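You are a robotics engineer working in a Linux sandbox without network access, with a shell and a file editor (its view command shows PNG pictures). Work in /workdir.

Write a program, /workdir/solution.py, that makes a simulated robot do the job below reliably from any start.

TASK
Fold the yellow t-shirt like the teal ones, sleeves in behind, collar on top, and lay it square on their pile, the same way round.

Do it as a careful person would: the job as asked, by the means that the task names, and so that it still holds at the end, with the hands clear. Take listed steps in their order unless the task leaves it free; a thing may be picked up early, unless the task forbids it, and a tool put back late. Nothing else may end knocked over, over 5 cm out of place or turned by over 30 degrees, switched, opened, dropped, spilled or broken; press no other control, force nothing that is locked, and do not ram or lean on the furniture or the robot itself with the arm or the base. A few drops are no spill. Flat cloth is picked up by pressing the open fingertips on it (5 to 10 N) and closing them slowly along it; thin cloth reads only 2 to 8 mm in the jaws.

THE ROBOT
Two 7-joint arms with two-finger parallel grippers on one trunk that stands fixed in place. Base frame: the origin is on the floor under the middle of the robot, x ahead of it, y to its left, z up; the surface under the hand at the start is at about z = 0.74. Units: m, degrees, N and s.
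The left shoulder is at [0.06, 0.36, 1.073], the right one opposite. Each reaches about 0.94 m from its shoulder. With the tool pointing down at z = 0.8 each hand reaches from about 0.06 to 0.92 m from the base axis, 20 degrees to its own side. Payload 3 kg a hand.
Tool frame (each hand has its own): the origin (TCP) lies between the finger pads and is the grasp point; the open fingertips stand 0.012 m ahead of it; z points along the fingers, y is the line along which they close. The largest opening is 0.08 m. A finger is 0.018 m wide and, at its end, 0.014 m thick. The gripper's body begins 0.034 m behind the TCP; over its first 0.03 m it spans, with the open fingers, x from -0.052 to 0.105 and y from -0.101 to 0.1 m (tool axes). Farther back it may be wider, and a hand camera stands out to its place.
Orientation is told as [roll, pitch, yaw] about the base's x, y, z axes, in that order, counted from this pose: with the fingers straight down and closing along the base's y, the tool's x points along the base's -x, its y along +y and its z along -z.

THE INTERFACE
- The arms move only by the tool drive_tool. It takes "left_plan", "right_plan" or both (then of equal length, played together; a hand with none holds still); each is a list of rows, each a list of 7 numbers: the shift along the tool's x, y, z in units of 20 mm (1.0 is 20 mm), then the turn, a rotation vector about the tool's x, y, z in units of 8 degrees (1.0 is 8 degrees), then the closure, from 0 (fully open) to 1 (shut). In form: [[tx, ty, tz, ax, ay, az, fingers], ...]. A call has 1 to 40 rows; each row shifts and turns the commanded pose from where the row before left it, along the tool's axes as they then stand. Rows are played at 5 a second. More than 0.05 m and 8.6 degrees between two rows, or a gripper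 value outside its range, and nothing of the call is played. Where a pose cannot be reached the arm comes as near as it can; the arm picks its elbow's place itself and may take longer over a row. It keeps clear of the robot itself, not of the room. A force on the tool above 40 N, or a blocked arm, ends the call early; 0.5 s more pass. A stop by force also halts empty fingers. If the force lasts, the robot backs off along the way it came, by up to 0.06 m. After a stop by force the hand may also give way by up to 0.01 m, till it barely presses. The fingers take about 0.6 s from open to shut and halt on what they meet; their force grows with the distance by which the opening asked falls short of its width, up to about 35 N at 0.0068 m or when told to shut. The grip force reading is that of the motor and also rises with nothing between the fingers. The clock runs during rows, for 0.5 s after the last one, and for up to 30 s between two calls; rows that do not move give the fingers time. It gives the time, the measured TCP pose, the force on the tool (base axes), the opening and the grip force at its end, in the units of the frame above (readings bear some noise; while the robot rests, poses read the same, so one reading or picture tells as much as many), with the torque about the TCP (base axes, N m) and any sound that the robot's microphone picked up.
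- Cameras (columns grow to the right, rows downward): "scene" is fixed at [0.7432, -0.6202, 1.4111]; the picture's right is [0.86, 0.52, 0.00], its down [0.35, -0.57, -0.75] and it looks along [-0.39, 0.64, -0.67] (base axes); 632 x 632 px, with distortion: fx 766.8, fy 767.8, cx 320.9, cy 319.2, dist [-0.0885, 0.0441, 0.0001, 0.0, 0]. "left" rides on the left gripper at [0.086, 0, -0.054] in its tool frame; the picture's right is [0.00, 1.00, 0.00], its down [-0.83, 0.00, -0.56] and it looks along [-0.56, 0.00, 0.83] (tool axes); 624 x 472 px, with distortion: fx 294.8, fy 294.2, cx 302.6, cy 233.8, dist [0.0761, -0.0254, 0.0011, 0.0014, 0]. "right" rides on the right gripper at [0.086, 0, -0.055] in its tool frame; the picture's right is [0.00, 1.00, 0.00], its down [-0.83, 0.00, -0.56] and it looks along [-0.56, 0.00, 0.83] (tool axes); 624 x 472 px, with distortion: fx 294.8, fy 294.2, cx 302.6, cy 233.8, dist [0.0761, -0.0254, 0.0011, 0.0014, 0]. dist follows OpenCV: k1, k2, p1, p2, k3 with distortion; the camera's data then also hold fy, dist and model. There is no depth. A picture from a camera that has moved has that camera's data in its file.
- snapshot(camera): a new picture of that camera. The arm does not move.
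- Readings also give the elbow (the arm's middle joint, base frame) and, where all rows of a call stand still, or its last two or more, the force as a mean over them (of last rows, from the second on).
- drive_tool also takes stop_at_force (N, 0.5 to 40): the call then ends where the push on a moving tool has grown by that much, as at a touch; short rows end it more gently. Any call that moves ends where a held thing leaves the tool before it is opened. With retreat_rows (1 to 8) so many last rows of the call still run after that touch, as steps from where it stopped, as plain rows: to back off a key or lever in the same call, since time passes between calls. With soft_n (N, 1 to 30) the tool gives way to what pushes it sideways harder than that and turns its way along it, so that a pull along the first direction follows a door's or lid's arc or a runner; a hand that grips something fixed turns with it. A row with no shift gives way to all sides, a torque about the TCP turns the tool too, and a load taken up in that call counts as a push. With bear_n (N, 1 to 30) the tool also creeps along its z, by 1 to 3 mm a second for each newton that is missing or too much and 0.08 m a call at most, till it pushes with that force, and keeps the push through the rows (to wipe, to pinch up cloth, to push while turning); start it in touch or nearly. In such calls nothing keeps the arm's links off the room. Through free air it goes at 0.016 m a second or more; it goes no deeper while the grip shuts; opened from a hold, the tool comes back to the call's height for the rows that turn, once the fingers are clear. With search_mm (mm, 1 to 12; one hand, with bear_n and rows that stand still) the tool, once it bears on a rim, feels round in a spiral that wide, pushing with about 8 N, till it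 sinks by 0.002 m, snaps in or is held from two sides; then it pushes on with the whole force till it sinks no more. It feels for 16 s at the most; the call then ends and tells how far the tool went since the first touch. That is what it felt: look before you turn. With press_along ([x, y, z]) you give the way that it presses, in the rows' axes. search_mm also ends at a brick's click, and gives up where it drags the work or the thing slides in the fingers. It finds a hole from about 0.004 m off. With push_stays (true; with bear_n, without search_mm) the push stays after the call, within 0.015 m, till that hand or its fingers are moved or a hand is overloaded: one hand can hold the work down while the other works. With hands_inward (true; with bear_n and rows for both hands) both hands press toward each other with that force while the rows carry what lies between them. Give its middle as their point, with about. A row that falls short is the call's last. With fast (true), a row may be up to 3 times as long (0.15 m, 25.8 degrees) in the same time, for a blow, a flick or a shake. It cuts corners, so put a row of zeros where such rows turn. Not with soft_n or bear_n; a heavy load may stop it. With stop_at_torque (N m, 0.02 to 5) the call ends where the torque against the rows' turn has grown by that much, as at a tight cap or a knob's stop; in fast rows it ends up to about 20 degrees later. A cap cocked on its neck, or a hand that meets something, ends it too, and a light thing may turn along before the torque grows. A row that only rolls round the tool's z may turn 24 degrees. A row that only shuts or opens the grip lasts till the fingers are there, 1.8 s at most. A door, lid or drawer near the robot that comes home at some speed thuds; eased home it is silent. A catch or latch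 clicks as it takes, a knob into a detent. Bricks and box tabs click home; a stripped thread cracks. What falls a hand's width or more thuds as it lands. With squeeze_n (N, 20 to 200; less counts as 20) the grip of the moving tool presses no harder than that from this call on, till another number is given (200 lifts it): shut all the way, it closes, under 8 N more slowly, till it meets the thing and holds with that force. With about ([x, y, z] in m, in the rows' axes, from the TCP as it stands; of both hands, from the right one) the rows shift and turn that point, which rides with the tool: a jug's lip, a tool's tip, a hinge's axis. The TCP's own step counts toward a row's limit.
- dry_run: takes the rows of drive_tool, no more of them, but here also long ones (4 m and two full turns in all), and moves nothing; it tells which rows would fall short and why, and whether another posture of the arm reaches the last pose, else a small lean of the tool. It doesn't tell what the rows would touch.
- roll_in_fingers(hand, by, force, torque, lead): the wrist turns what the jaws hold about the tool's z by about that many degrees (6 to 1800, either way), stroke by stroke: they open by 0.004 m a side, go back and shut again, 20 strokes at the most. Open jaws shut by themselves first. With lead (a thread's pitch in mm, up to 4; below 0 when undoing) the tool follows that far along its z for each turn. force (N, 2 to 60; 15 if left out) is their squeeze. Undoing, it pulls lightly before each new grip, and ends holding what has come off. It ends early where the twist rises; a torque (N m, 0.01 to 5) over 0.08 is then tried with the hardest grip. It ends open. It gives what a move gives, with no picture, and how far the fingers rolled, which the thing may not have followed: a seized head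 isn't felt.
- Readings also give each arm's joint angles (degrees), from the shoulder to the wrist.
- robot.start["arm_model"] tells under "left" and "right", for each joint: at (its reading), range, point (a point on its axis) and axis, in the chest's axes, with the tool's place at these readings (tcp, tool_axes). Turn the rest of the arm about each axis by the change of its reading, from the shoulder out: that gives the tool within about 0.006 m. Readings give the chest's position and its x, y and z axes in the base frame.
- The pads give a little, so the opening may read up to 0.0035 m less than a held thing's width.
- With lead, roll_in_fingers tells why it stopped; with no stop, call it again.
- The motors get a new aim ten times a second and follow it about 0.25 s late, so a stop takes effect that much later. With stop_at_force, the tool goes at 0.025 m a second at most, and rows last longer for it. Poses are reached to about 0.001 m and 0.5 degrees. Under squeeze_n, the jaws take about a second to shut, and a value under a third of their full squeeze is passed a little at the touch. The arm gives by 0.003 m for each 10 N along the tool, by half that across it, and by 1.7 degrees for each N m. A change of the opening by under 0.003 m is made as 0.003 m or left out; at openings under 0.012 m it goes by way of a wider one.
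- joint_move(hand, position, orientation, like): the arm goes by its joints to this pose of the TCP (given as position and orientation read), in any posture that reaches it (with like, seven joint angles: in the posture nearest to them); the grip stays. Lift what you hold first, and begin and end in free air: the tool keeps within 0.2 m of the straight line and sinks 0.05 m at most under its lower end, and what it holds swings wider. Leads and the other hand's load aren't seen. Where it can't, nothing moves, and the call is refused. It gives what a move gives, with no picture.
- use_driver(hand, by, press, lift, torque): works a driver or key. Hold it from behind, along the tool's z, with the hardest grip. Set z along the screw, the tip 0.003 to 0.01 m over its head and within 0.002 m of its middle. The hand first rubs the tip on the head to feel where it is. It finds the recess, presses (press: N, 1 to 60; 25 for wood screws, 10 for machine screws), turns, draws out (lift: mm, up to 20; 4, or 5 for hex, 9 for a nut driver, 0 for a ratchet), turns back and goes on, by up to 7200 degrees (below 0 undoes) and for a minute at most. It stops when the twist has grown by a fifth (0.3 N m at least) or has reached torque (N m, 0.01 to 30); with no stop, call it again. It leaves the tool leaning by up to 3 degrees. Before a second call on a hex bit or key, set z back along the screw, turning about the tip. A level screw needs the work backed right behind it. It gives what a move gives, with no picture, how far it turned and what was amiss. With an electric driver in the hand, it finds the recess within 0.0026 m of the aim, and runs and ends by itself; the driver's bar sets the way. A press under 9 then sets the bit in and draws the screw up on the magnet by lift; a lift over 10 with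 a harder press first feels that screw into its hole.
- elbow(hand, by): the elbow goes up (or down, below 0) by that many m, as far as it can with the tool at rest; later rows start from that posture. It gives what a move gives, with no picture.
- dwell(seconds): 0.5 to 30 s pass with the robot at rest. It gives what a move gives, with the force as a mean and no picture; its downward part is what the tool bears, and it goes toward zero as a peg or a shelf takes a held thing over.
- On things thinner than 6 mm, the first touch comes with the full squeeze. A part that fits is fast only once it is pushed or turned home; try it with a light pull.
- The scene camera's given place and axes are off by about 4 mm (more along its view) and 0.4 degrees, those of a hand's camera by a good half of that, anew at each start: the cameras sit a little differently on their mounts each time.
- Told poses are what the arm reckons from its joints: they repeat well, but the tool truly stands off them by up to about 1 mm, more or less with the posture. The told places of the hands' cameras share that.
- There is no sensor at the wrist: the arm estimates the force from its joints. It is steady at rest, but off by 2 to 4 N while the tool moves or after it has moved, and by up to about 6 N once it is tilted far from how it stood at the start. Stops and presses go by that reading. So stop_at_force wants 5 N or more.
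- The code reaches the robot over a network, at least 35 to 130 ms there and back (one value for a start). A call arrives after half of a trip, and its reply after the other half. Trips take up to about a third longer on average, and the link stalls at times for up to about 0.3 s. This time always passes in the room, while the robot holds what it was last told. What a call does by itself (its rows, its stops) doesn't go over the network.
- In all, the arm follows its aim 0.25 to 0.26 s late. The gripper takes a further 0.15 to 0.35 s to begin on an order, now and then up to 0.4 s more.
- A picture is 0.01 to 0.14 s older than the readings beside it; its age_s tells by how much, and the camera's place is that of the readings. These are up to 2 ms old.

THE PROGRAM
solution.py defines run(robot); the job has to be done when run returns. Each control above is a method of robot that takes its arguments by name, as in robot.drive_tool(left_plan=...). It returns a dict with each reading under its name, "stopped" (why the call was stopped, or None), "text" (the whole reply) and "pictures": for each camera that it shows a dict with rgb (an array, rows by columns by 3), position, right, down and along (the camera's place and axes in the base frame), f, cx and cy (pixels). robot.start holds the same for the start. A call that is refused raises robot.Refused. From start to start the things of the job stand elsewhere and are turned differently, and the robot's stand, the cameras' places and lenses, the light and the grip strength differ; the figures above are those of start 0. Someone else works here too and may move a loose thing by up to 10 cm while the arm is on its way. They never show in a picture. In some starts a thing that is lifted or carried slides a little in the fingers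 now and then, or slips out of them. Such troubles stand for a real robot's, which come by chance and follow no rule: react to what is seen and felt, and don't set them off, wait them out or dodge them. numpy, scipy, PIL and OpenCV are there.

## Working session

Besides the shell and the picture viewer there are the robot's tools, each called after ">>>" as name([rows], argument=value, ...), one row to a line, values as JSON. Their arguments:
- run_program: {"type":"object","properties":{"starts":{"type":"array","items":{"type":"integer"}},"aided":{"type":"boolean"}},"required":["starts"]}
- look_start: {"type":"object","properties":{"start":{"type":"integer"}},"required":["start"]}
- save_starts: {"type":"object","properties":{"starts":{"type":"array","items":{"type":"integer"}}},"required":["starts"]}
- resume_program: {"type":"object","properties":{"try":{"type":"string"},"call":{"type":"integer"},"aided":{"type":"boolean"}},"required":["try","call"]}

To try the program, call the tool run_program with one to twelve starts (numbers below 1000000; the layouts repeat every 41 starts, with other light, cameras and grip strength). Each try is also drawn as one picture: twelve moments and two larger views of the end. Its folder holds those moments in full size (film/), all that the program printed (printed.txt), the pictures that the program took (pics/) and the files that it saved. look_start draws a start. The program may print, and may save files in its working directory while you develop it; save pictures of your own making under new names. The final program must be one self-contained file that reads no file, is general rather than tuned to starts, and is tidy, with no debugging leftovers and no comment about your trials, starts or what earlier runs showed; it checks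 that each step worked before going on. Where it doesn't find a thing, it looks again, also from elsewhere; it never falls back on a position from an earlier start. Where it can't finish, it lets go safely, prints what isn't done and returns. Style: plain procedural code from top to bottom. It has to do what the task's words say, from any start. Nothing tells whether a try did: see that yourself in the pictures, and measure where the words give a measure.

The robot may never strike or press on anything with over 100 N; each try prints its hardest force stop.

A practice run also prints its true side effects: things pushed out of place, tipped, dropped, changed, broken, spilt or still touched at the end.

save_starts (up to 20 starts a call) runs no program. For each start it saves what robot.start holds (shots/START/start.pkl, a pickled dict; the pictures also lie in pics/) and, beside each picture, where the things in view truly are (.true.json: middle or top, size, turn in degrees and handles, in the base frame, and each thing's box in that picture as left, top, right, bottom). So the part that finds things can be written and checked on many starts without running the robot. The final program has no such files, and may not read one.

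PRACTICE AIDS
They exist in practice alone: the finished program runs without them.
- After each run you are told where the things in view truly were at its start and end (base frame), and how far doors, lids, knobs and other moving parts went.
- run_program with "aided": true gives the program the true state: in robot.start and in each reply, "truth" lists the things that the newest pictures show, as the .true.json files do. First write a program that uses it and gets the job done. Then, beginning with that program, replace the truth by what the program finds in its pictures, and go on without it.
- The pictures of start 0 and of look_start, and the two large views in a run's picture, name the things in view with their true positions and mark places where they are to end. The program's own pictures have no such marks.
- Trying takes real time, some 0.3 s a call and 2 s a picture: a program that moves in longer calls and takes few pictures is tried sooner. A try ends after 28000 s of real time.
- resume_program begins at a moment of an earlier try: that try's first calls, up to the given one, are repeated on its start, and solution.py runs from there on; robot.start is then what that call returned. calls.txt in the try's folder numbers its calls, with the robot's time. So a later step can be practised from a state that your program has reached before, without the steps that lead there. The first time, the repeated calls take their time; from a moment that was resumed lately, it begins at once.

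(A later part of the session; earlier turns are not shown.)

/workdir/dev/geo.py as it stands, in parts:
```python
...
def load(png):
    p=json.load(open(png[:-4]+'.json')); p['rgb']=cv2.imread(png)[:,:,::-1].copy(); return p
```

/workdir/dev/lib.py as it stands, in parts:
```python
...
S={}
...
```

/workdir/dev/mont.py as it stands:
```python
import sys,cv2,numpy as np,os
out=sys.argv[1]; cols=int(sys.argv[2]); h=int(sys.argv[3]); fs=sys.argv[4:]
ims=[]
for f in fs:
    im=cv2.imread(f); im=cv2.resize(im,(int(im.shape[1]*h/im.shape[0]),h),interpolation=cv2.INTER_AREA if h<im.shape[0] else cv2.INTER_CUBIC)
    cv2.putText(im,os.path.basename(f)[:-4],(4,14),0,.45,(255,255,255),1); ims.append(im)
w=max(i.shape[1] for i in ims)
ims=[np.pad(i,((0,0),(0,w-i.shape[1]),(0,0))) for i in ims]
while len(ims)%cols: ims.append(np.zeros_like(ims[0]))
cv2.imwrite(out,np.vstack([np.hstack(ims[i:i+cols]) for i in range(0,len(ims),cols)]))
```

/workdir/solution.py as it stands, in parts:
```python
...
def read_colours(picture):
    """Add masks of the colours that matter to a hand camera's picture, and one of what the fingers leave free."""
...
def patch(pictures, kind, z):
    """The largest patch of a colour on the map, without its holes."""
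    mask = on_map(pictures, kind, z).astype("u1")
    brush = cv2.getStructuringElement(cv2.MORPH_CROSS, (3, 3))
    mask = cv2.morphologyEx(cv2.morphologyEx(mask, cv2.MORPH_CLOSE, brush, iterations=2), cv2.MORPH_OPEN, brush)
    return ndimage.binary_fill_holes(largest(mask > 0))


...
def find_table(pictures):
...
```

```bash
cd /workdir && cat dev/p4_job.py dev/p5_fold.py
```

```text
# ---------------------------------------------------------------- spreading the shirt out

def draw_out(shirt):
    """Hang the heap up by its leftmost tip and trail it to the left, so that it lies in a line."""
    tip = max(tips_of(shirt), key=lambda tip: tip["at"][1])
    spot = tip["at"] - 0.02 * tip["out"]
    hurry({"right": [parked("right")]})
    goal = touching("left", spot, yaw_for("left", spot, left_of(tip["out"])), thickness=0.005)
    pinch({"left": goal}, 0.045)
    x, end = room["front"] + 0.09, min(room["middle"] + 0.26, room["left"] - 0.06)
    carry({"left": [raised(goal, 0.1)] + [stance((x, end - back), z, -90)
                                          for back, z in ((0.42, 1.26), (0.42, 1.19), (0.06, 0.85), (0.0, 0.79))]})
    let_go(["left"])


def pair(x, y, half, z, yaws):
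    return {hand: stance((x, y + half * SIDE[hand]), z, yaws[hand]) for hand in HANDS}


def through(pairs):
    return {hand: [p[hand] for p in pairs] for hand in HANDS}


def hang_up(x, y, z, yaws, widest):
    """Lift what both hands hold and draw it just taut; gives half the distance between the hands."""
    starts = {hand: raised(stance_of(hand), 0.06) for hand in HANDS}
    half = min(np.linalg.norm((starts["left"] - starts["right"])[:2]) / 2 - 0.005, widest - 0.01)
    ways = round_each_other(starts, pair(x, y, half, z, yaws))
    carry({hand: [starts[hand]] + ways[hand] for hand in HANDS})
    carry(through([pair(x, y, widest, z, yaws)]), stop_at_force=5)
    return np.linalg.norm((stance_of("left") - stance_of("right"))[:2]) / 2 - 0.004


def stretch(tips):
    """Hold the shirt taut between two tips and lay it down, trailing it toward the robot."""
    tips = dict(zip(HANDS, sorted(tips, key=lambda tip: -tip["at"][1])))
    goals, yaws = {}, {}
    for hand, tip in tips.items():
        spot = tip["at"] - 0.02 * tip["out"]
        turn = wrapped(90 * SIDE[hand] - heading(tip["out"]))
        goals[hand] = touching(hand, spot, yaw_for(hand, spot, left_of(tip["out"]), turn), thickness=0.002)
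        yaws[hand] = goals[hand][3] + turn
    pinch(goals, 0.04)
    x, y = room["front"] + 0.01, min(0.1, room["left"] - 0.28)
    half = hang_up(x + 0.2, y, 1.1, yaws, 0.22)
    carry(through([pair(x + out, y, half, z, yaws) for out, z in ((0.32, 1.09), (0.3, 1.03), (0.05, 0.8), (0, 0.77))]))
    let_go(HANDS)


def lay_by_hem(hem):
    """Hold the shirt up by the corners of its hem and lay it down with the collar away from the robot."""
    corners = dict(zip(HANDS, sorted((end["at"] for end in hem["ends"]), key=lambda at: -at[1])))
    along = unit(corners["left"] - corners["right"])
    flipped = left_of(along) @ hem["inward"] > 0
    goals, inward, hanging, lying = {}, {}, {}, {}
    for hand in HANDS:
        toward = -SIDE[hand] * along
        bisector = unit(toward + hem["inward"])
        kind, inset, opening = V["hem"]
        if kind == "bis":
            spot, closing, extra = corners[hand] + inset * bisector, bisector, -90 * SIDE[hand] * flipped
        elif kind == "straddle":
            spot, closing, extra = corners[hand] + inset * bisector, left_of(bisector), 90 * SIDE[hand] * flipped
        else:
            spot, closing, extra = corners[hand] + inset * hem["inward"] + 0.018 * toward, hem["inward"], 0
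        turn = 90 - heading(along)
        inward[hand] = closing
        goals[hand] = touching(hand, spot, yaw_for(hand, spot, closing, turn + extra))
        hanging[hand] = goals[hand][3] + turn + extra / 2
        lying[hand] = goals[hand][3] + turn + extra
    pinch(goals, opening, inward if kind != "straddle" else None)
    x, y = room["front"] + 0.01, room["middle"]
    half = hang_up(x + 0.22, y, 1.2, hanging, 0.146)
    out = min(0.47, room["far"] - 0.08 - x, 0.06 + np.sqrt(0.9 ** 2 - (0.36 + y - half) ** 2) - x)
    carry(through([pair(x + out, y, half, 1.2, hanging), pair(x + out - 0.01, y, half, 1.14, hanging),
                   pair(x + 0.05, y, half, 0.8, lying), pair(x, y, half, 0.767, lying)]))
    let_go(HANDS)


def spread_out():
    """Work the shirt until it lies flat on its front, hem nearest; gives its patch."""
    last = None
    for _ in range(V["rounds"]):
        pictures, shirt = look()
        frame = fit_flat(shirt)
        hems = [hem for hem in hem_candidates(pictures, shirt) if hem["stitch"] > 0.045]
        tips = tips_of(shirt)
        ends = max(((a, b) for a in tips for b in tips), key=lambda e: np.linalg.norm(e[0]["at"] - e[1]["at"]))
        face_up = (on_map(pictures, "pink", TABLE_Z) & shirt).sum() * CELL ** 2 > 0.003
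        log("flat", frame["gaps"].mean(), frame["gaps"].max(), heading(frame["up"]), face_up, [h["stitch"] for h in hems])
        if frame["gaps"].mean() < 0.008 and frame["gaps"].max() < 0.028:
            return shirt
        try:
            if hems:
                lay_by_hem(hems[0])
                last = "hem"
            elif np.linalg.norm(ends[0]["at"] - ends[1]["at"]) > 0.34 and last != "stretch":
                stretch(ends)
                last = "stretch"
            else:
                draw_out(shirt)
                last = "line"
        except RuntimeError as trouble:
            log("trouble", trouble)
            let_go(HANDS)
    raise RuntimeError("the shirt would not spread out")


# ---------------------------------------------------------------- folding

def shifted(s, by, rise=0.0, lean=(0, 0)):
    return s + np.r_[by, rise, 0, lean]


def tuck_side(shirt, frame, side, line):
    """Lift the shirt along a crease, so that side and sleeve hang from it, and lay it down on top of them."""
    far_hand, near_hand = HANDS[::side]
    out, yaw = side * left_of(frame["up"]), heading(frame["up"])
    low = placed(frame, (hem_at(frame, shirt, side * line) + V["hem_in"], side * line))
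    low += frame["up"] * max(0.0, room["near"] + 0.018 - low[0])
    high = placed(frame, (V["v_top"], side * line))
    high -= frame["up"] * max(0.0, np.linalg.norm(high - SHOULDER[far_hand][:2]) - 0.82)
    goals = {far_hand: touching(far_hand, high, yaw), near_hand: touching(near_hand, low, yaw)}
    pinch(goals, V["side_open"])
    rise = V["rise"]
    way = [(-0.03, 0.04, 0), (-0.12, rise, 0), (-0.15, rise, 0), (-0.09, rise - 0.03, 0), (-0.015, 0.045, 8), (V["over"], 0.012, 12)]
    carry({hand: [shifted(goals[hand], out * a, b, -out * lean) for a, b, lean in way[:3]] for hand in HANDS}, step=0.04)
    peek()
    carry({hand: [shifted(goals[hand], out * a, b, -out * lean) for a, b, lean in way[3:]] for hand in HANDS}, step=0.03)
    let_go(HANDS)
    move({near_hand: [shifted(stance_of(near_hand), -0.12 * out, 0.03)]})


def fold_in_half(shirt, length, pile, surface):
    """Lift the strip at both ends of its cross crease, so that it doubles, and trail it onto the pile."""
    strip = box_of(shirt, (1, 0))
    log("strip", strip)
    up = strip["up"]
    frame = {"origin": strip["middle"] + up * (strip["length"] / 2 - SHIRT_LENGTH), "up": up}
    along = SHIRT_LENGTH - length
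    goals = {}
    for hand in HANDS:
        across = SIDE[hand] * (edge_at(frame, shirt, along, SIDE[hand]) - V["half_in"])
        goals[hand] = touching(hand, placed(frame, (along, across)), heading(up) - 90 * SIDE[hand], 6, 0.003)
    pinch(goals, V["half_open"])
    half = np.linalg.norm((goals["left"] - goals["right"])[:2]) / 2
    hang = length - V["half_open"] / 2
    end = pile["middle"] + pile["up"] * (length / 2 - hang)

    def over_pile(out, height):
        return {hand: stance(end + pile["up"] * out + SIDE[hand] * half * left_of(pile["up"]), surface + TOUCH + height,
                             heading(pile["up"]) - 90 * SIDE[hand], -6 * SIDE[hand] * left_of(pile["up"])) for hand in HANDS}

    over = V["over2"]
    lifted = {hand: raised(stance_of(hand), hang + 0.07) for hand in HANDS}
    carry(through([lifted, over_pile(hang + over, hang + 0.03)]), step=0.035)
    peek()
    carry(through([over_pile(hang + over, hang - 0.015), over_pile(hang - 0.04, hang - 0.04), over_pile(0.025, 0.04), over_pile(0, 0.012)]), step=0.025)
    peek()
    let_go(HANDS, 0.05)


# ---------------------------------------------------------------- the pile

def view_pile():
    """A picture from over the place where the pile was last seen."""
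    pile, shoulder = room["pile"], SHOULDER["right"][:2]
    out = pile["middle"] + 0.065 * pile["up"] - shoulder
    spot = shoulder + unit(out) * min(np.linalg.norm(out), 0.7)
    state["closure"]["right"] = 0.0
    hurry({"left": [parked("left")], "right": [stance(spot, 1.02, heading(pile["up"]), -18 * pile["up"])]})
    return snapshot("right")


def look_at_pile():
    room["pile"] = find_pile([view_pile()], PILE_Z - 0.01)
    return room["pile"]


def corners_of(box, margin=0.0):
    signs = np.array([(1, 1), (1, -1), (-1, -1), (-1, 1)])
    return placed({"origin": box["middle"], "up": box["up"]}, signs * (np.array([box["length"], box["width"]]) / 2 + margin))


def way_into_reach(pile):
    """How far the pile has to come toward the robot and to the left for both hands to work over it."""
    corners, best = corners_of(pile), None
    pullable = np.linalg.norm(corners[:2].mean(0) - SHOULDER["right"][:2]) < 0.785
    for back in np.arange(0, 0.2 if pullable else 0.01, 0.02):
        for aside in np.arange(0, 0.6, 0.01):
            moved = corners - back * pile["up"] + aside * left_of(pile["up"])
            far_left, near_left = np.linalg.norm(moved[[0, 3]] - SHOULDER["left"][:2], axis=1)
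            faults = (far_left - 0.87, near_left - 0.78, room["near"] + 0.02 - moved[:, 0].min(),
                      0.3 - np.linalg.norm(moved[2] - SHOULDER["right"][:2]))
            cost = (aside + back + 0.15 * (back > 0) + 3 * max(0, moved[:, 1].max() + 0.14) +
                    30 * sum(max(0, fault) for fault in faults))
            if best is None or cost < best[0]:
                best = cost, back, aside, moved[:, 1].max()
    return best[1:]


def push_pile(pile, way, distance, lean):
    """Slide the pile along one of its axes, with the open fingertips against the foot of its side."""
    half = (pile["length"] if abs(way @ pile["up"]) > 0.7 else pile["width"]) / 2
    touch = pile["middle"] - way * (half + 0.009 + 0.00015 * lean)
    yaw = easy_yaw("right", touch) + wrapped(heading(-way) - easy_yaw("right", touch)) if lean else \
        yaw_for("right", touch, left_of(way))
    start = stance(touch - 0.03 * way, TABLE_Z + 0.019, yaw, lean * way)
    state["closure"]["right"] = 0.0
    hurry({"right": [raised(start, 0.12), raised(start, 0.04), start]})
    end = shifted(start, way * (0.03 + distance))
    move({"right": [end]}, step=0.02)
    move({"right": [shifted(end, -0.025 * way), shifted(end, -0.03 * way, 0.12)]})


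def run(robot):
    pass
```

```bash
cd /workdir && cat dev/p9_dev.py dev/variants.py; ls dev runs; for s in 0 2 5 39; do echo == $s; cat runs/014_start$s/log.txt | cut -c1-260; done
```

```text
# ================= development only
import os, pickle, time
np.set_printoptions(precision=3, suppress=True, linewidth=250)
START = int(os.getcwd().split("start")[-1].split("_")[0]) if "start" in os.getcwd() else 0
V = dict(hem=("bis", 0.025, 0.03), side=(0.018, 0.03), half=(0.018, 0.03), pack=(0.015, 0.04), arch=0.7, sidelean=0,
         over=0.03, rounds=6, limit=170)
def log(*a):
    with open("log.txt", "a") as f:
        print("%.1f" % state["reading"]["time_s"], *[round(float(x), 4) if isinstance(x, (float, np.floating)) else x for x in a], file=f)
_drive, _look, _snapshot = drive, look, snapshot
def drive(plans, **options):
    if state["reading"]["time_s"] > V["limit"]:
        raise KeyboardInterrupt
    try:
        _drive(plans, **options)
    finally:
        r = state["reading"]
        log("   ", len(next(iter(plans.values()))), *options, *["%s %s %s w%.1f F%s" % (h[0], np.round(r[h + "_position"], 3), np.round(stance_of(h)[3:]), 1000 * r[h + "_width"], np.round(r[h + "_wrist_force"])) for h in plans], r["stopped"] or "")
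def snapshot(hand):
    r = state["robot"].snapshot(camera=hand)
    state["truth"] = r.get("truth")
    return read_colours(r["pictures"][hand])
def look():
    pictures, shirt = _look()
    n = state["looks"] = state.get("looks", -1) + 1
    tee = [t for t in state["truth"] or [] if t["name"][0] == "y"]
    keep = [{k: v for k, v in p.items() if k == "rgb" or np.ndim(v) < 2} for p in pictures]
    pickle.dump((keep, tee[0] if tee else None, dict(room), state.get("did", "")), open("l%02d.pkl" % n, "wb"))
    log("LOOK", n, tee and (tee[0]["top_z"], tee[0]["lies_open"]))
    return pictures, shirt
def peek():
    for c in ("scene", "left", "right"):
        state["robot"].snapshot(camera=c)
def _named(f):
    def g(*a, **k):
        log("==", f.__name__); state["did"] = f.__name__
        return f(*a, **k)
    return g
for _n in "draw_out stretch lay_by_hem tuck_side fold_in_half".split():
    globals()[_n] = _named(globals()[_n])
_run = run
def run(robot):
    try:
        _run(robot)
    except KeyboardInterrupt:
        print("LIMIT")
    log("END", V)
def show(tag):
    p=look_at_pile(); T=sorted([t for t in state["truth"] if t["name"][0]=="f"],key=lambda t:-t["centre"][2])
    log(tag,"seen",p["middle"],round(heading(p["up"]),1),p["length"],p["width"],"err",*[(np.round(1000*local_of({"origin":p["middle"],"up":p["up"]},np.array(t["centre"][:2]))),round(t["yaw"]+90-heading(p["up"]))) for t in T])
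    return p
def run(robot):
    state.update(robot=robot, reading=robot.start, closure={hand: 0.0 for hand in HANDS})
    survey()
    home=show("A")
    back,aside,_=way_into_reach(home)
    heap=[t for t in robot.start["truth"] if t["name"][0]=="y"][0]
    aside=float(np.clip(heap["centre"][1]-0.16-corners_of(home)[:,1].max(),0.02,aside+.02))
    log("plan",back,aside)
    try:
        p=home
        if back: push_pile(p,-p["up"],back,0); p=show("B")
        push_pile(p,left_of(p["up"]),aside,0); p=show("C")
        push_pile(p,-left_of(p["up"]),(p["middle"]-home["middle"])@left_of(p["up"]),40); p=show("D")
        if back: push_pile(p,p["up"],-(p["middle"]-home["middle"])@p["up"],40); p=show("E")
    except RuntimeError as e: print(e)
dev:
__pycache__
build.sh
geo.py
kin.py
lib.py
mock.py
mont.py
o.png
o2.png
old_folds.py
p1_base.py
p2_see.py
p3_hands.py
p4_job.py
p5_fold.py
p9_dev.py
sheet.py
sheet0.png
sheet1.png
sheet2.png
sheet3.png
sheet4.png
stages.py
t.py
t2.py
t3.py
variants.py

runs:
002_start1
004_start0
005_start0
005_start1
005_start2
006_start0
006_start1
006_start10
006_start11
006_start2
006_start3
006_start4
006_start5
006_start6
006_start7
006_start8
006_start9
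007_start4
008_start4
009_start0
009_start1
009_start10
009_start11
009_start2
009_start3
009_start4
009_start5
009_start6
009_start7
009_start8
009_start9
010_start1
011_start1
012_start12
013_start10
014_start0
014_start19
014_start2
014_start22
014_start25
014_start27
014_start28
014_start31
014_start39
014_start5
== 0
1.3     3 fast l [0.36  0.149 1.149] [  0. -15.  -0.] w80.1 F[ 0. -2. -0.] r [ 0.4   -0.42   1.149] [0. 0. 0.] w80.1 F[-0. -1.  0.] 
4.8     5 fast l [0.381 0.5   1.124] [-0. -0.  0.] w80.1 F[ 2. -1. -1.] r [ 0.727 -0.568  1.02 ] [ 27. -16.  -8.] w80.1 F[0. 1. 1.] 
4.8 A seen [ 0.694 -0.602] 27.3 0.2145 0.1782 err (array([3., 1.]), 0) (array([11.,  2.]), -2)
4.8 plan 0.0 0.1381
7.2     7 fast r [ 0.753 -0.716  0.76 ] [-63.  -0.   0.] w80.1 F[-0. -1.  1.] 
10.4     9 r [ 0.677 -0.567  0.758] [-63.  -0.   0.] w80.1 F[ 0. -1.  2.] 
11.9     4 r [ 0.689 -0.593  0.88 ] [-63.   0.  -0.] w80.1 F[-0.  1. -0.] 
13.8     5 fast l [0.38 0.5  1.12] [ 0. -0. -0.] w80.1 F[-1. -1.  1.] r [ 0.729 -0.566  1.019] [ 28. -16.  -8.] w80.1 F[1. 0. 1.] 
13.8 C seen [ 0.628 -0.477] 29.2 0.2143 0.1832 err (array([3., 3.]), 1) (array([11., -4.]), 0)
16.5     8 fast r [ 0.562 -0.358  0.758] [119.  20. -35.] w80.1 F[-1. -2.  0.] 
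18.2     9 r [ 0.591 -0.407  0.76 ] [119.  20. -35.] w80.1 F[ 1. -1.  1.] stopped in row 5 (right hand): the force on the tool passed its limit at 40 N (the readings are from after the stop); the commanded pose is now the measured one
== 2
2.2     3 fast l [0.36 0.15 1.15] [ -0. -15.   0.] w80.0 F[0. 1. 0.] r [ 0.4   -0.421  1.15 ] [-0. -0.  0.] w80.0 F[ 0. -1. -2.] 
5.4     4 fast l [0.38  0.5   1.119] [ 0. -0. -0.] w80.0 F[-0.  0.  1.] r [ 0.64  -0.592  1.021] [ -9. -18.   3.] w80.0 F[ 1. -2. -2.] 
5.4 A seen [ 0.585 -0.586] -8.5 0.2112 0.1744 err (array([5., 3.]), -1) (array([16.,  1.]), -3)
5.4 plan 0.0 0.1894
7.8     7 fast r [ 0.566 -0.711  0.76 ] [82.  0. -0.] w80.0 F[ 2. -0.  1.] 
10.8     11 r [ 0.6   -0.494  0.758] [82.  0. -0.] w80.0 F[ 1. -3. -1.] 
13.0     4 r [ 0.596 -0.525  0.878] [82. -0.  1.] w80.0 F[ 1. -1. -2.] 
15.0     5 fast l [0.38 0.5  1.12] [-0.  0. -0.] w80.0 F[-1. -0. -0.] r [ 0.649 -0.594  1.02 ] [ -9. -18.   3.] w80.0 F[-0. -1. -2.] 
15.0 C seen [ 0.615 -0.399] -6.9 0.2108 0.1871 err (array([5., 9.]), 1) (array([15., -1.]), 0)
18.4     8 fast r [ 0.629 -0.263  0.759] [ 83.  -5. -40.] w80.0 F[ 0.  2. -4.] 
20.2     11 r [ 0.622 -0.337  0.762] [ 83.  -4. -40.] w80.0 F[-0. -0. -2.] stopped in row 6 (right hand): the force on the tool passed its limit at 40 N (the readings are from after the stop); the commanded pose is now the measured one
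== 5
1.9     4 fast l [0.36  0.15  1.149] [ -0. -15.  -0.] w80.1 F[-1.  1.  0.] r [ 0.4   -0.42   1.149] [ 0. -0. -0.] w80.1 F[ 2. -1. -1.] 
5.3     5 fast l [0.38  0.5   1.122] [-0. -0.  0.] w80.1 F[-1. -1.  1.] r [ 0.518 -0.626  1.021] [ -2. -18.   1.] w80.1 F[1. 0. 0.] 
5.3 A seen [ 0.456 -0.628] -1.5 0.2147 0.1761 err (array([-4.,  1.]), 0) (array([6., 2.]), -2)
5.3 plan 0.0 0.1784
8.6     7 fast r [ 0.454 -0.757  0.76 ] [89.  0.  0.] w80.1 F[ 1. -1. -0.] 
11.6     11 r [ 0.458 -0.546  0.757] [89. -0. -0.] w80.1 F[ 1. -2. -2.] 
13.1     4 r [ 0.457 -0.577  0.879] [88. -0. -0.] w80.1 F[ 1.  0. -1.] 
14.9     5 fast l [0.38 0.5  1.12] [-0. -0.  0.] w80.1 F[-0. -1.  1.] r [ 0.52  -0.63   1.021] [ -2. -18.   1.] w80.1 F[0. 0. 1.] 
14.9 C seen [ 0.454 -0.448] 0.4 0.2116 0.1877 err (array([-3.,  7.]), 1) (array([8., 2.]), 0)
17.8     8 fast r [ 0.45  -0.309  0.759] [ 91.   0. -40.] w80.1 F[0. 2. 1.] 
19.4     11 r [ 0.453 -0.373  0.76 ] [ 91.   1. -40.] w80.1 F[ 1.  1. -1.] stopped in row 5 (right hand): the force on the tool passed its limit at 40 N (the readings are from after the stop); the commanded pose is now the measured one
== 39
1.2     3 fast l [0.361 0.15  1.15 ] [ -0. -14.   0.] w80.0 F[ 0. -0. -1.] r [ 0.4   -0.419  1.15 ] [0. 1. 0.] w80.0 F[-1.  2. -0.] 
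4.1     5 fast l [0.378 0.5   1.119] [ 0. -1. -0.] w80.0 F[-2. -0. -1.] r [ 0.756 -0.423  1.015] [ 11. -18.  -3.] w80.0 F[-2. -1. -1.] 
4.1 A seen [ 0.798 -0.441] 12.5 0.2138 0.1774 err (array([-0., -1.]), -1) (array([13.,  8.]), -3)
4.1 plan 0.0 0.1123
6.4     7 fast r [ 0.824 -0.566  0.761] [102.   3.  -1.] w80.0 F[-1. -0. -1.] 
9.0     8 r [ 0.794 -0.427  0.758] [102.   0.   0.] w80.0 F[-1. -1. -2.] 
10.4     4 r [ 0.802 -0.457  0.878] [102.  -0.  -0.] w80.0 F[-1. -0. -1.] 
12.0     5 fast l [0.38 0.5  1.12] [ 0. -0.  0.] w80.0 F[ 1. -0. -1.] r [ 0.757 -0.418  1.02 ] [ 12. -17.  -4.] w80.0 F[ 0. -1. -2.] 
12.0 C seen [ 0.768 -0.325] 15.7 0.2122 0.1801 err (array([ 1., -1.]), 0) (array([14., -2.]), -2)
14.4     8 fast r [ 0.73  -0.194  0.76 ] [106.  11. -38.] w80.0 F[-2.  0.  1.] 
16.5     8 r [ 0.763 -0.298  0.762] [106.  11. -38.] w80.0 F[-2.  1.  1.] stopped in row 8 (right hand): the force on the tool passed its limit at 40 N (the readings are from after the stop); the commanded pose is now the measured one
```

```bash
cd /workdir && ls runs/014_start5 runs/014_start5/film runs/014_start5/pics; cat runs/014_start5/printed.txt; cat runs/014_start5/calls.txt | cut -c1-200; python3 dev/mont.py dev/o.png 3 500 runs/014_start5/film/*1[012]*.* runs/014_start39/film/*1[012]*.*; python3 -c "
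import json;d=json.load(open('shots/5/pics/000_scene.true.json'));print(json.dumps(d)[:3000])"
```

```text
runs/014_start5:
calls.txt
film
film.png
log.txt
pics
printed.txt
solution.py

runs/014_start5/film:
00_0s.png
01_0s.png
02_5s.png
03_5s.png
04_5s.png
05_12s.png
06_12s.png
07_18s.png
08_18s.png
09_18s.png
10_20s.png
11_20s.png

runs/014_start5/pics:
000_left.json
000_left.png
000_right.json
000_right.png
000_scene.json
000_scene.png
003_left.json
003_left.png
004_right.json
004_right.png
008_right.json
008_right.png
018_right.json
018_right.png
stopped in row 5 (right hand): the force on the tool passed its limit at 40 N (the readings are from after the stop); the commanded pose is now the measured one
1 0.2 s dry_run
2 1.9 s drive_tool
3 2.0 s snapshot
4 2.2 s snapshot
5 3.0 s dry_run
6 5.3 s drive_tool
7 5.5 s snapshot
8 5.8 s dry_run
9 8.6 s drive_tool
10 8.7 s dry_run
11 11.6 s drive_tool
12 11.7 s dry_run
13 13.1 s drive_tool
14 13.2 s dry_run
15 14.9 s drive_tool
16 15.0 s snapshot
17 15.4 s dry_run
18 17.8 s drive_tool
19 17.9 s dry_run
20 19.4 s drive_tool
{"time_s": 0.0, "things": [{"name": "yellow t-shirt", "centre": [0.516, -0.199, 0.766], "corners": [[0.433, -0.257, 0.771], [0.586, -0.315, 0.747], [0.579, -0.104, 0.748], [0.418, -0.134, 0.745]], "top_z": 0.813, "own_corners": [[0.531, -0.211, 0.741], [0.514, -0.146, 0.741], [0.503, -0.105, 0.745], [0.558, -0.288, 0.741]], "lies_open": 0.24, "neck": [0.547, -0.089, 0.741], "box": [244, 376, 367, 490]}, {"name": "folded t-shirt", "centre": [0.452, -0.627, 0.771], "size": [0.189, 0.229, 0.021], "yaw": -92.0, "tilt": 0, "foot_top_z": [0.761, 0.782], "box": [324, 272, 439, 325]}, {"name": "folded t-shirt", "centre": [0.462, -0.626, 0.75], "size": [0.189, 0.229, 0.021], "yaw": -94.0, "tilt": 0, "foot_top_z":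 [0.738, 0.762], "box": [320, 289, 432, 336]}]}
```

View /workdir/dev/o.png

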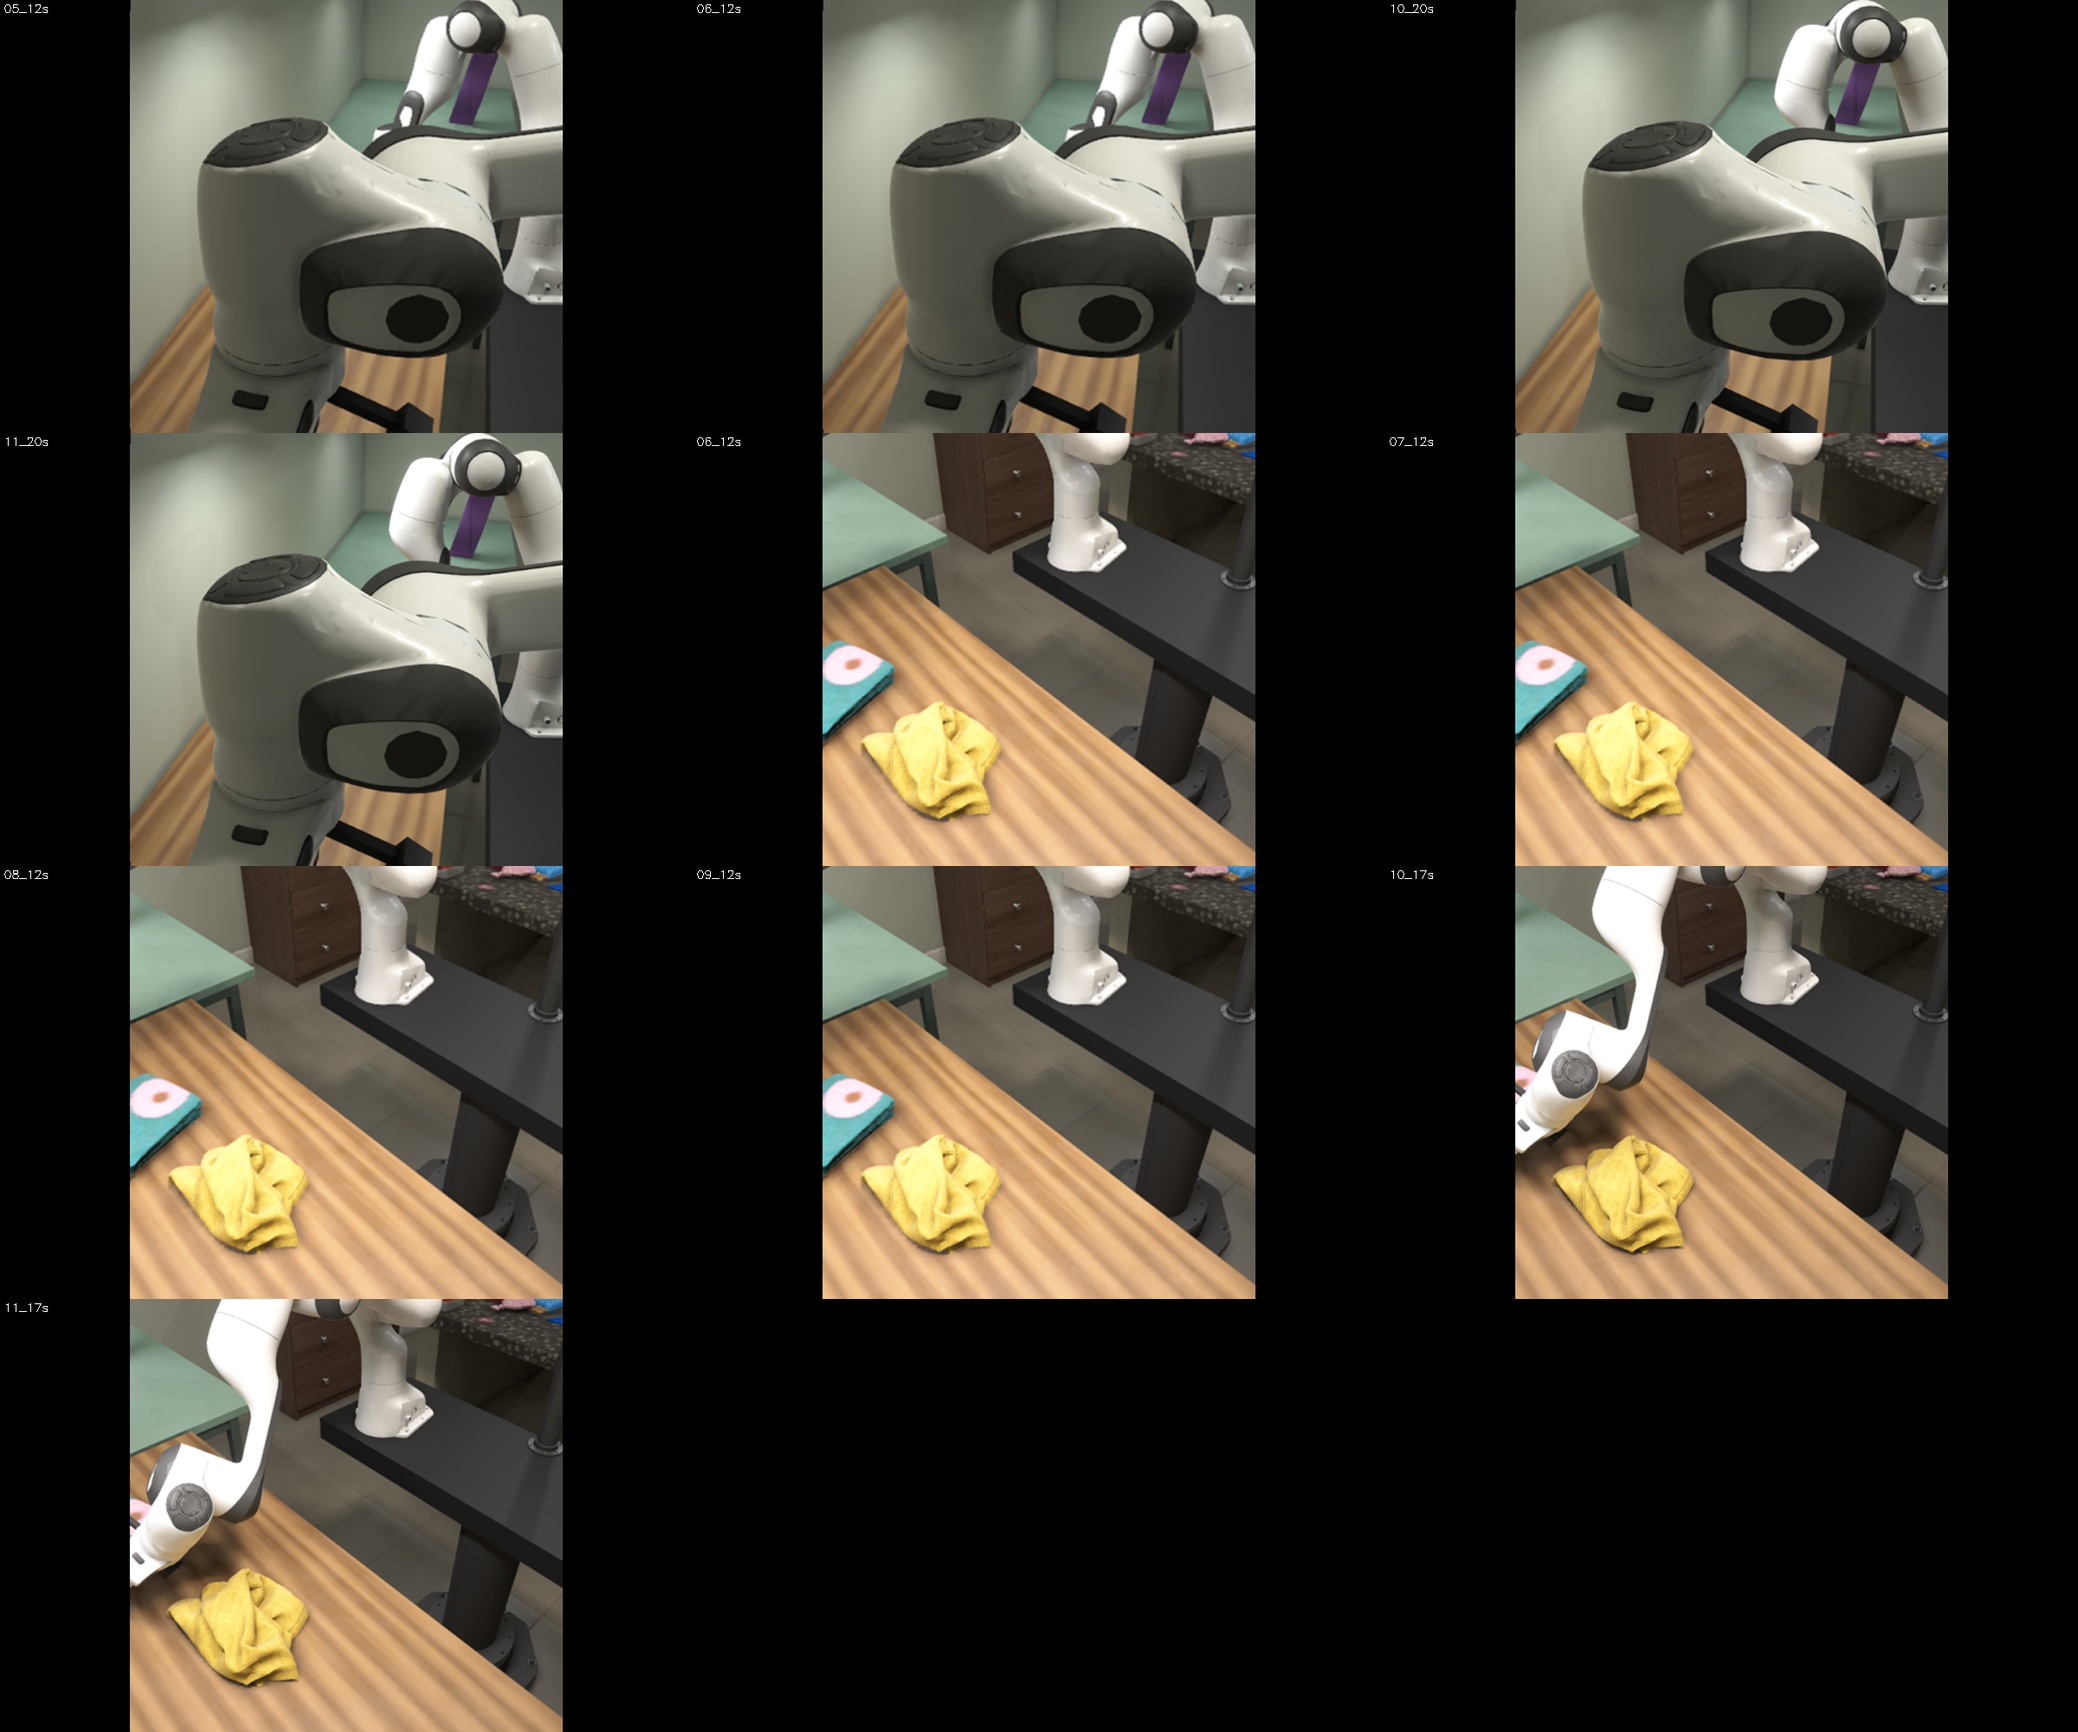

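```bash
cd /workdir && cat dev/lib.py | head -60; cat dev/t3.py; cat > dev/t4.py <<'E'
import sys,json,glob,numpy as np
from PIL import Image
sys.path.insert(0,'.')
import solution as S
def load(f):
    d=json.load(open(f[:-4]+'.json')); d={k:(np.array(v) if isinstance(v,list) else v) for k,v in d.items()}
    d['rgb']=np.array(Image.open(f).convert('RGB')); return S.read_colours(d)
ims=[]
for s in (0,2,5,19,22,25,27,28,31,39):
    P=[load(f'runs/014_start{s}/pics/003_left.png'),load(f'runs/014_start{s}/pics/004_right.png')]
    t=S.find_table(P); print(s,t,t['far']-t['near'])
    ims.append(S.patch(P,'wood',0.74)[::2,::2])
Image.fromarray((np.vstack([np.hstack(ims[i:i+5]) for i in (0,5)])*255).astype('u1')).save('dev/o.png')
E
python3 dev/t4.py; cat runs/014_start19/log.txt runs/014_start28/log.txt | cut -c1-200
```

```text
import time, os, pickle
import numpy as np, cv2
from scipy import ndimage
from scipy.spatial.transform import Rotation as Rot
HANDS=('left','right')
R0=np.diag([-1.,1,-1])
TABLE_Z=0.74
RES=0.002; X1=1.2; Y1=0.8; NX=520; NY=900
GX,GY=np.meshgrid(X1-RES*np.arange(NX),Y1-RES*np.arange(NY),indexing='ij')
S={}
T0=time.time()
def ori(r=0,p=0,y=0): return Rot.from_euler('xyz',[r,p,y],degrees=True).as_matrix()@R0
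def init(robot):
    S['robot']=robot; r=robot.start
    if 'left_position' not in r: r=robot.dwell(seconds=0.5)
    S['r']=r; S['truth']=robot.start.get('truth')
    S['g']={h:(1. if r[h+'_grip_force']>5 else float(np.clip(1-r[h+'_width']/.08,0,1))) for h in HANDS}
    print('wall clock',time.strftime('%X'))
def pose(h): return np.array(S['r'][h+'_position']), ori(*S['r'][h+'_orientation'])
def call(**k):
    t=time.time(); t0=S['r']['time_s']
    S['r']=r=S['robot'].drive_tool(**k)
    n=len(k.get('left_plan',k.get('right_plan')))
    print('  t=%.1f rows %d real %.1f sim %.1f'%(r['time_s'],n,time.time()-t,r['time_s']-t0),*['%s %s %s w%.4f F%s'%(h[0],r[h+'_position'],r[h+'_orientation'],r[h+'_width'],r[h+'_wrist_force']) for h in HANDS if h+'_plan' in k],r['stopped'] or '',flush=True)
    extra=[l for l in r['text'].split('\n') if not l.startswith(('left_','right_','chest','time_s','left joints','right joints','stopped'))]
    if extra: print('   EXTRA',extra)
    return r
def go(paths,step=0.048,turn=8.4,**opts):
    """paths: hand -> list of (pos,R,closure)"""
    cur={h:pose(h) for h in paths}; rows={h:[] for h in paths}
    for i in range(len(next(iter(paths.values())))):
        n=1
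        for h in paths:
            p,R,g=paths[h][i]
            n=max(n,int(np.ceil(np.linalg.norm(np.array(p)-cur[h][0])/step)),int(np.ceil(np.degrees(Rot.from_matrix(cur[h][1].T@R).magnitude())/turn)))
        for h in paths:
            p,R,g=paths[h][i]; p0,Ra=cur[h]; rv=Rot.from_matrix(Ra.T@R).as_rotvec()/n
            for j in range(n):
                rows[h].append([*map(float,Ra.T@(np.array(p)-p0)/n/0.02),*map(float,np.degrees(rv)/8),float(g)])
                Ra=Ra@Rot.from_rotvec(rv).as_matrix()
            cur[h]=(np.array(p,float),R); S['g'][h]=g
    n=len(next(iter(rows.values())))
    for i in range(0,n,40):
        r=call(**{h+'_plan':rows[h][i:i+40] for h in paths},**opts)
        if r['stopped']: return False
    return True
def quick(paths): return go(paths,step=0.09,turn=18,fast=True)
def snap(c):
    r=S['robot'].snapshot(camera=c)
    if r.get('truth'):
        S['truth']=r['truth']; t=tee()
        if t: print('  truth',t['own_corners'],t['neck'],t['lies_open'],t['top_z'],{k:v for k,v in t.items() if k not in('own_corners','neck','lies_open','top_z','name','box')})
    return r['pictures'][c]
def tee():
    t=[t for t in S['truth'] or [] if t['name'].startswith('yel')]
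    if t: S['tee']=t[0]
    return t[0] if t else None
def project(p,P):
    d=P-np.array(p['position'])
    z=d@np.array(p['along']); x=d@np.array(p['right'])/z; y=d@np.array(p['down'])/z
import json,glob,pickle
exec(open('solution.py').read().split('# ======')[0])
out=[]
for s in range(40):
    th=sum([json.load(open(f))['things'] for f in glob.glob(f'shots/{s}/pics/*.true.json')],[])
    t=[t for t in th if t['name'].startswith('fold')]
    if not t: continue
    t=max(t,key=lambda t:t['centre'][2]); c=np.array(t['centre'][:2]); up=direction(t['yaw']+90)
    st=pickle.load(open(f'shots/{s}/start.pkl','rb'))
    tb=find_table([read_colours(st['pictures'][h]) for h in HANDS]); room.update(tb); room['near']=tb['far']-.59
    print('%2d near %.2f c %.2f %.2f hd %3.0f'%(s,room['near'],*c,t['yaw']+90),'back %.2f aside %.2f edge %.2f'%way_into_reach(dict(middle=c,up=up,length=.229,width=.189)),end='  |  ' if s%2==0 else '\n')
0 {'near': np.float64(0.3439999999999992), 'far': np.float64(0.9259999999999997), 'left': np.float64(0.3199999999999996)} 0.5820000000000005
2 {'near': np.float64(0.2439999999999991), 'far': np.float64(0.8179999999999996), 'left': np.float64(0.36799999999999966)} 0.5740000000000005
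5 {'near': np.float64(0.2479999999999991), 'far': np.float64(0.8339999999999996), 'left': np.float64(0.3219999999999996)} 0.5860000000000005
19 {'near': np.float64(0.3459999999999992), 'far': np.float64(0.9259999999999997), 'left': np.float64(0.3159999999999996)} 0.5800000000000005
22 {'near': np.float64(0.3459999999999992), 'far': np.float64(0.9339999999999997), 'left': np.float64(0.46599999999999975)} 0.5880000000000005
25 {'near': np.float64(0.3479999999999992), 'far': np.float64(0.9939999999999998), 'left': np.float64(0.36999999999999966)} 0.6460000000000006
27 {'near': np.float64(0.3699999999999992), 'far': np.float64(1.0459999999999998), 'left': np.float64(0.5219999999999998)} 0.6760000000000006
28 {'near': np.float64(0.3659999999999992), 'far': np.float64(0.9879999999999998), 'left': np.float64(0.3219999999999996)} 0.6220000000000006
31 {'near': np.float64(0.3459999999999992), 'far': np.float64(0.9319999999999997), 'left': np.float64(0.47199999999999975)} 0.5860000000000005
39 {'near': np.float64(0.3699999999999992), 'far': np.float64(1.0339999999999998), 'left': np.float64(0.5159999999999998)} 0.6640000000000006
1.6     3 fast l [0.36  0.15  1.149] [ -0. -15.   0.] w79.9 F[ 3. -0.  1.] r [ 0.4   -0.421  1.15 ] [0. 0. 0.] w79.9 F[-1. -0.  0.] 
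4.0     4 fast l [0.38  0.499 1.12 ] [ 0. -0. -0.] w79.9 F[3. 0. 0.] r [ 0.596 -0.682  1.019] [-27. -16.   8.] w79.9 F[ 0. -0.  0.] 
4.0 A seen [ 0.542 -0.657] -26.7 0.214 0.1778 err (array([3., 0.]), 0) (array([9., 7.]), -3)
4.0 plan 0.18 0.1702
5.7     4 fast r [ 0.672 -0.723  0.76 ] [-27.  -0.   0.] w79.9 F[0. 0. 0.] 
8.6     11 r [ 0.484 -0.628  0.758] [-27.   0.  -0.] w79.9 F[ 1. -2.  2.] 
10.0     4 r [ 0.512 -0.642  0.878] [-27.  -0.   0.] w79.9 F[-1. -1.  1.] 
11.2     2 fast l [0.38  0.501 1.12 ] [ 0. -0.  0.] w79.9 F[1. 1. 1.] r [ 0.601 -0.685  1.021] [-27. -16.   8.] w79.9 F[-1. -1.  1.] 
2.0     3 fast l [0.362 0.15  1.149] [  0. -15.   0.] w80.0 F[ 1.  0. -0.] r [ 0.401 -0.421  1.15 ] [ 0.  0. -0.] w80.0 F[-1. -0. -1.] 
5.3     4 fast l [0.379 0.5   1.12 ] [ 0. -0.  0.] w80.0 F[1. 0. 1.] r [ 0.641 -0.599  1.02 ] [-26. -16.   8.] w80.0 F[-1. -0. -1.] 
5.3 A seen [ 0.587 -0.574] -25.4 0.216 0.1785 err (array([-2.,  0.]), -1) (array([4., 8.]), -3)
5.3 plan 0.18 0.1021
7.1     4 fast r [ 0.72  -0.636  0.76 ] [-26.  -0.   0.] w80.0 F[-1.  0. -0.] 
10.0     11 r [ 0.53  -0.547  0.757] [-25.   0.   0.] w80.0 F[ 0. -1.  0.] 
12.2     4 r [ 0.558 -0.559  0.878] [-25.  -0.  -0.] w80.0 F[-2.  0. -0.] 
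14.2     2 fast l [0.379 0.501 1.12 ] [-0.  0.  0.] w80.0 F[ 1. -0. -1.] r [ 0.645 -0.604  1.02 ] [-26. -16.   8.] w80.0 F[-1. -0. -1.] 
```

View /workdir/dev/o.png

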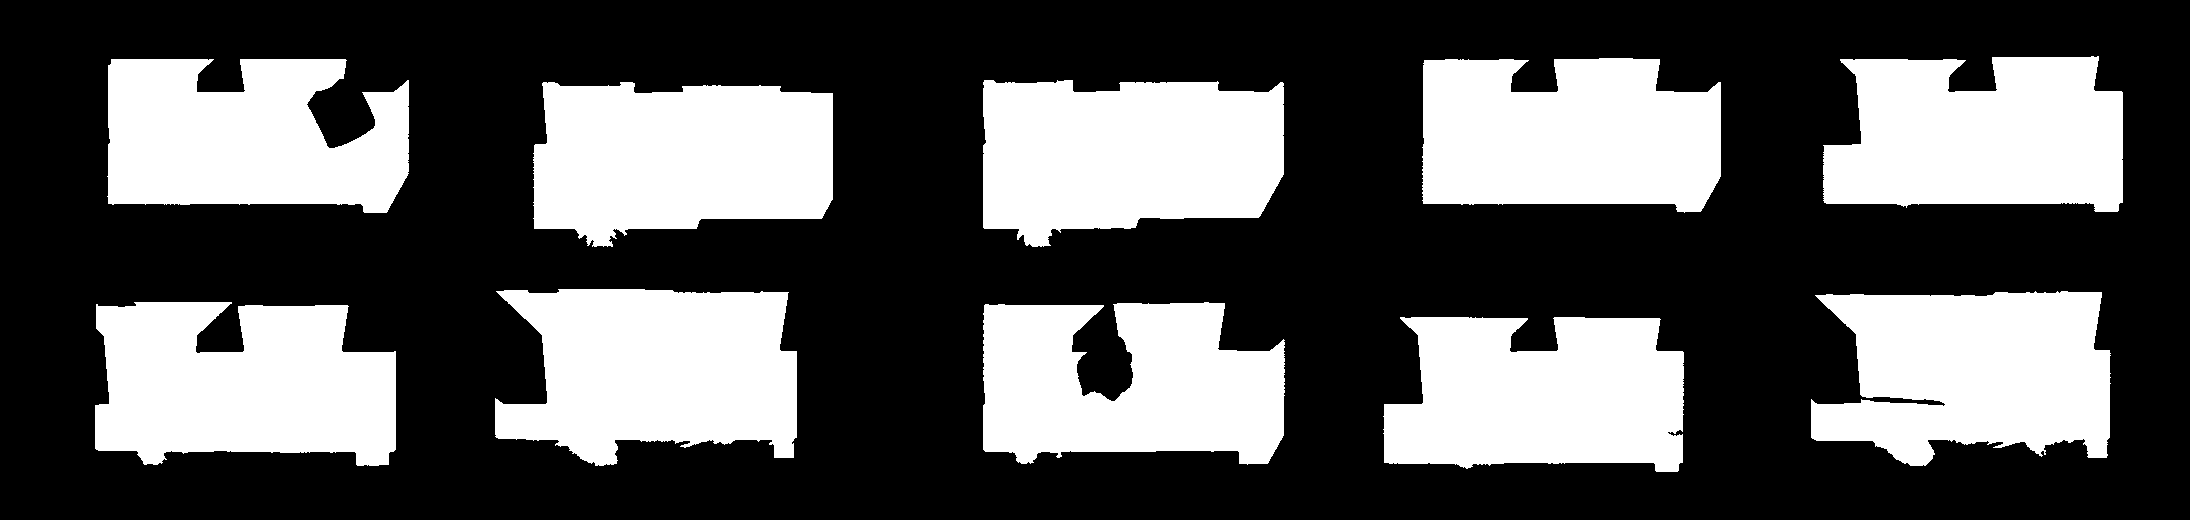

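```bash
cd /workdir && python3 dev/mont.py dev/o.png 2 400 runs/014_start27/pics/003_left.png runs/014_start27/pics/004_right.png runs/014_start27/pics/000_right.png runs/014_start19/pics/004_right.png
```

```text
(no output)
```

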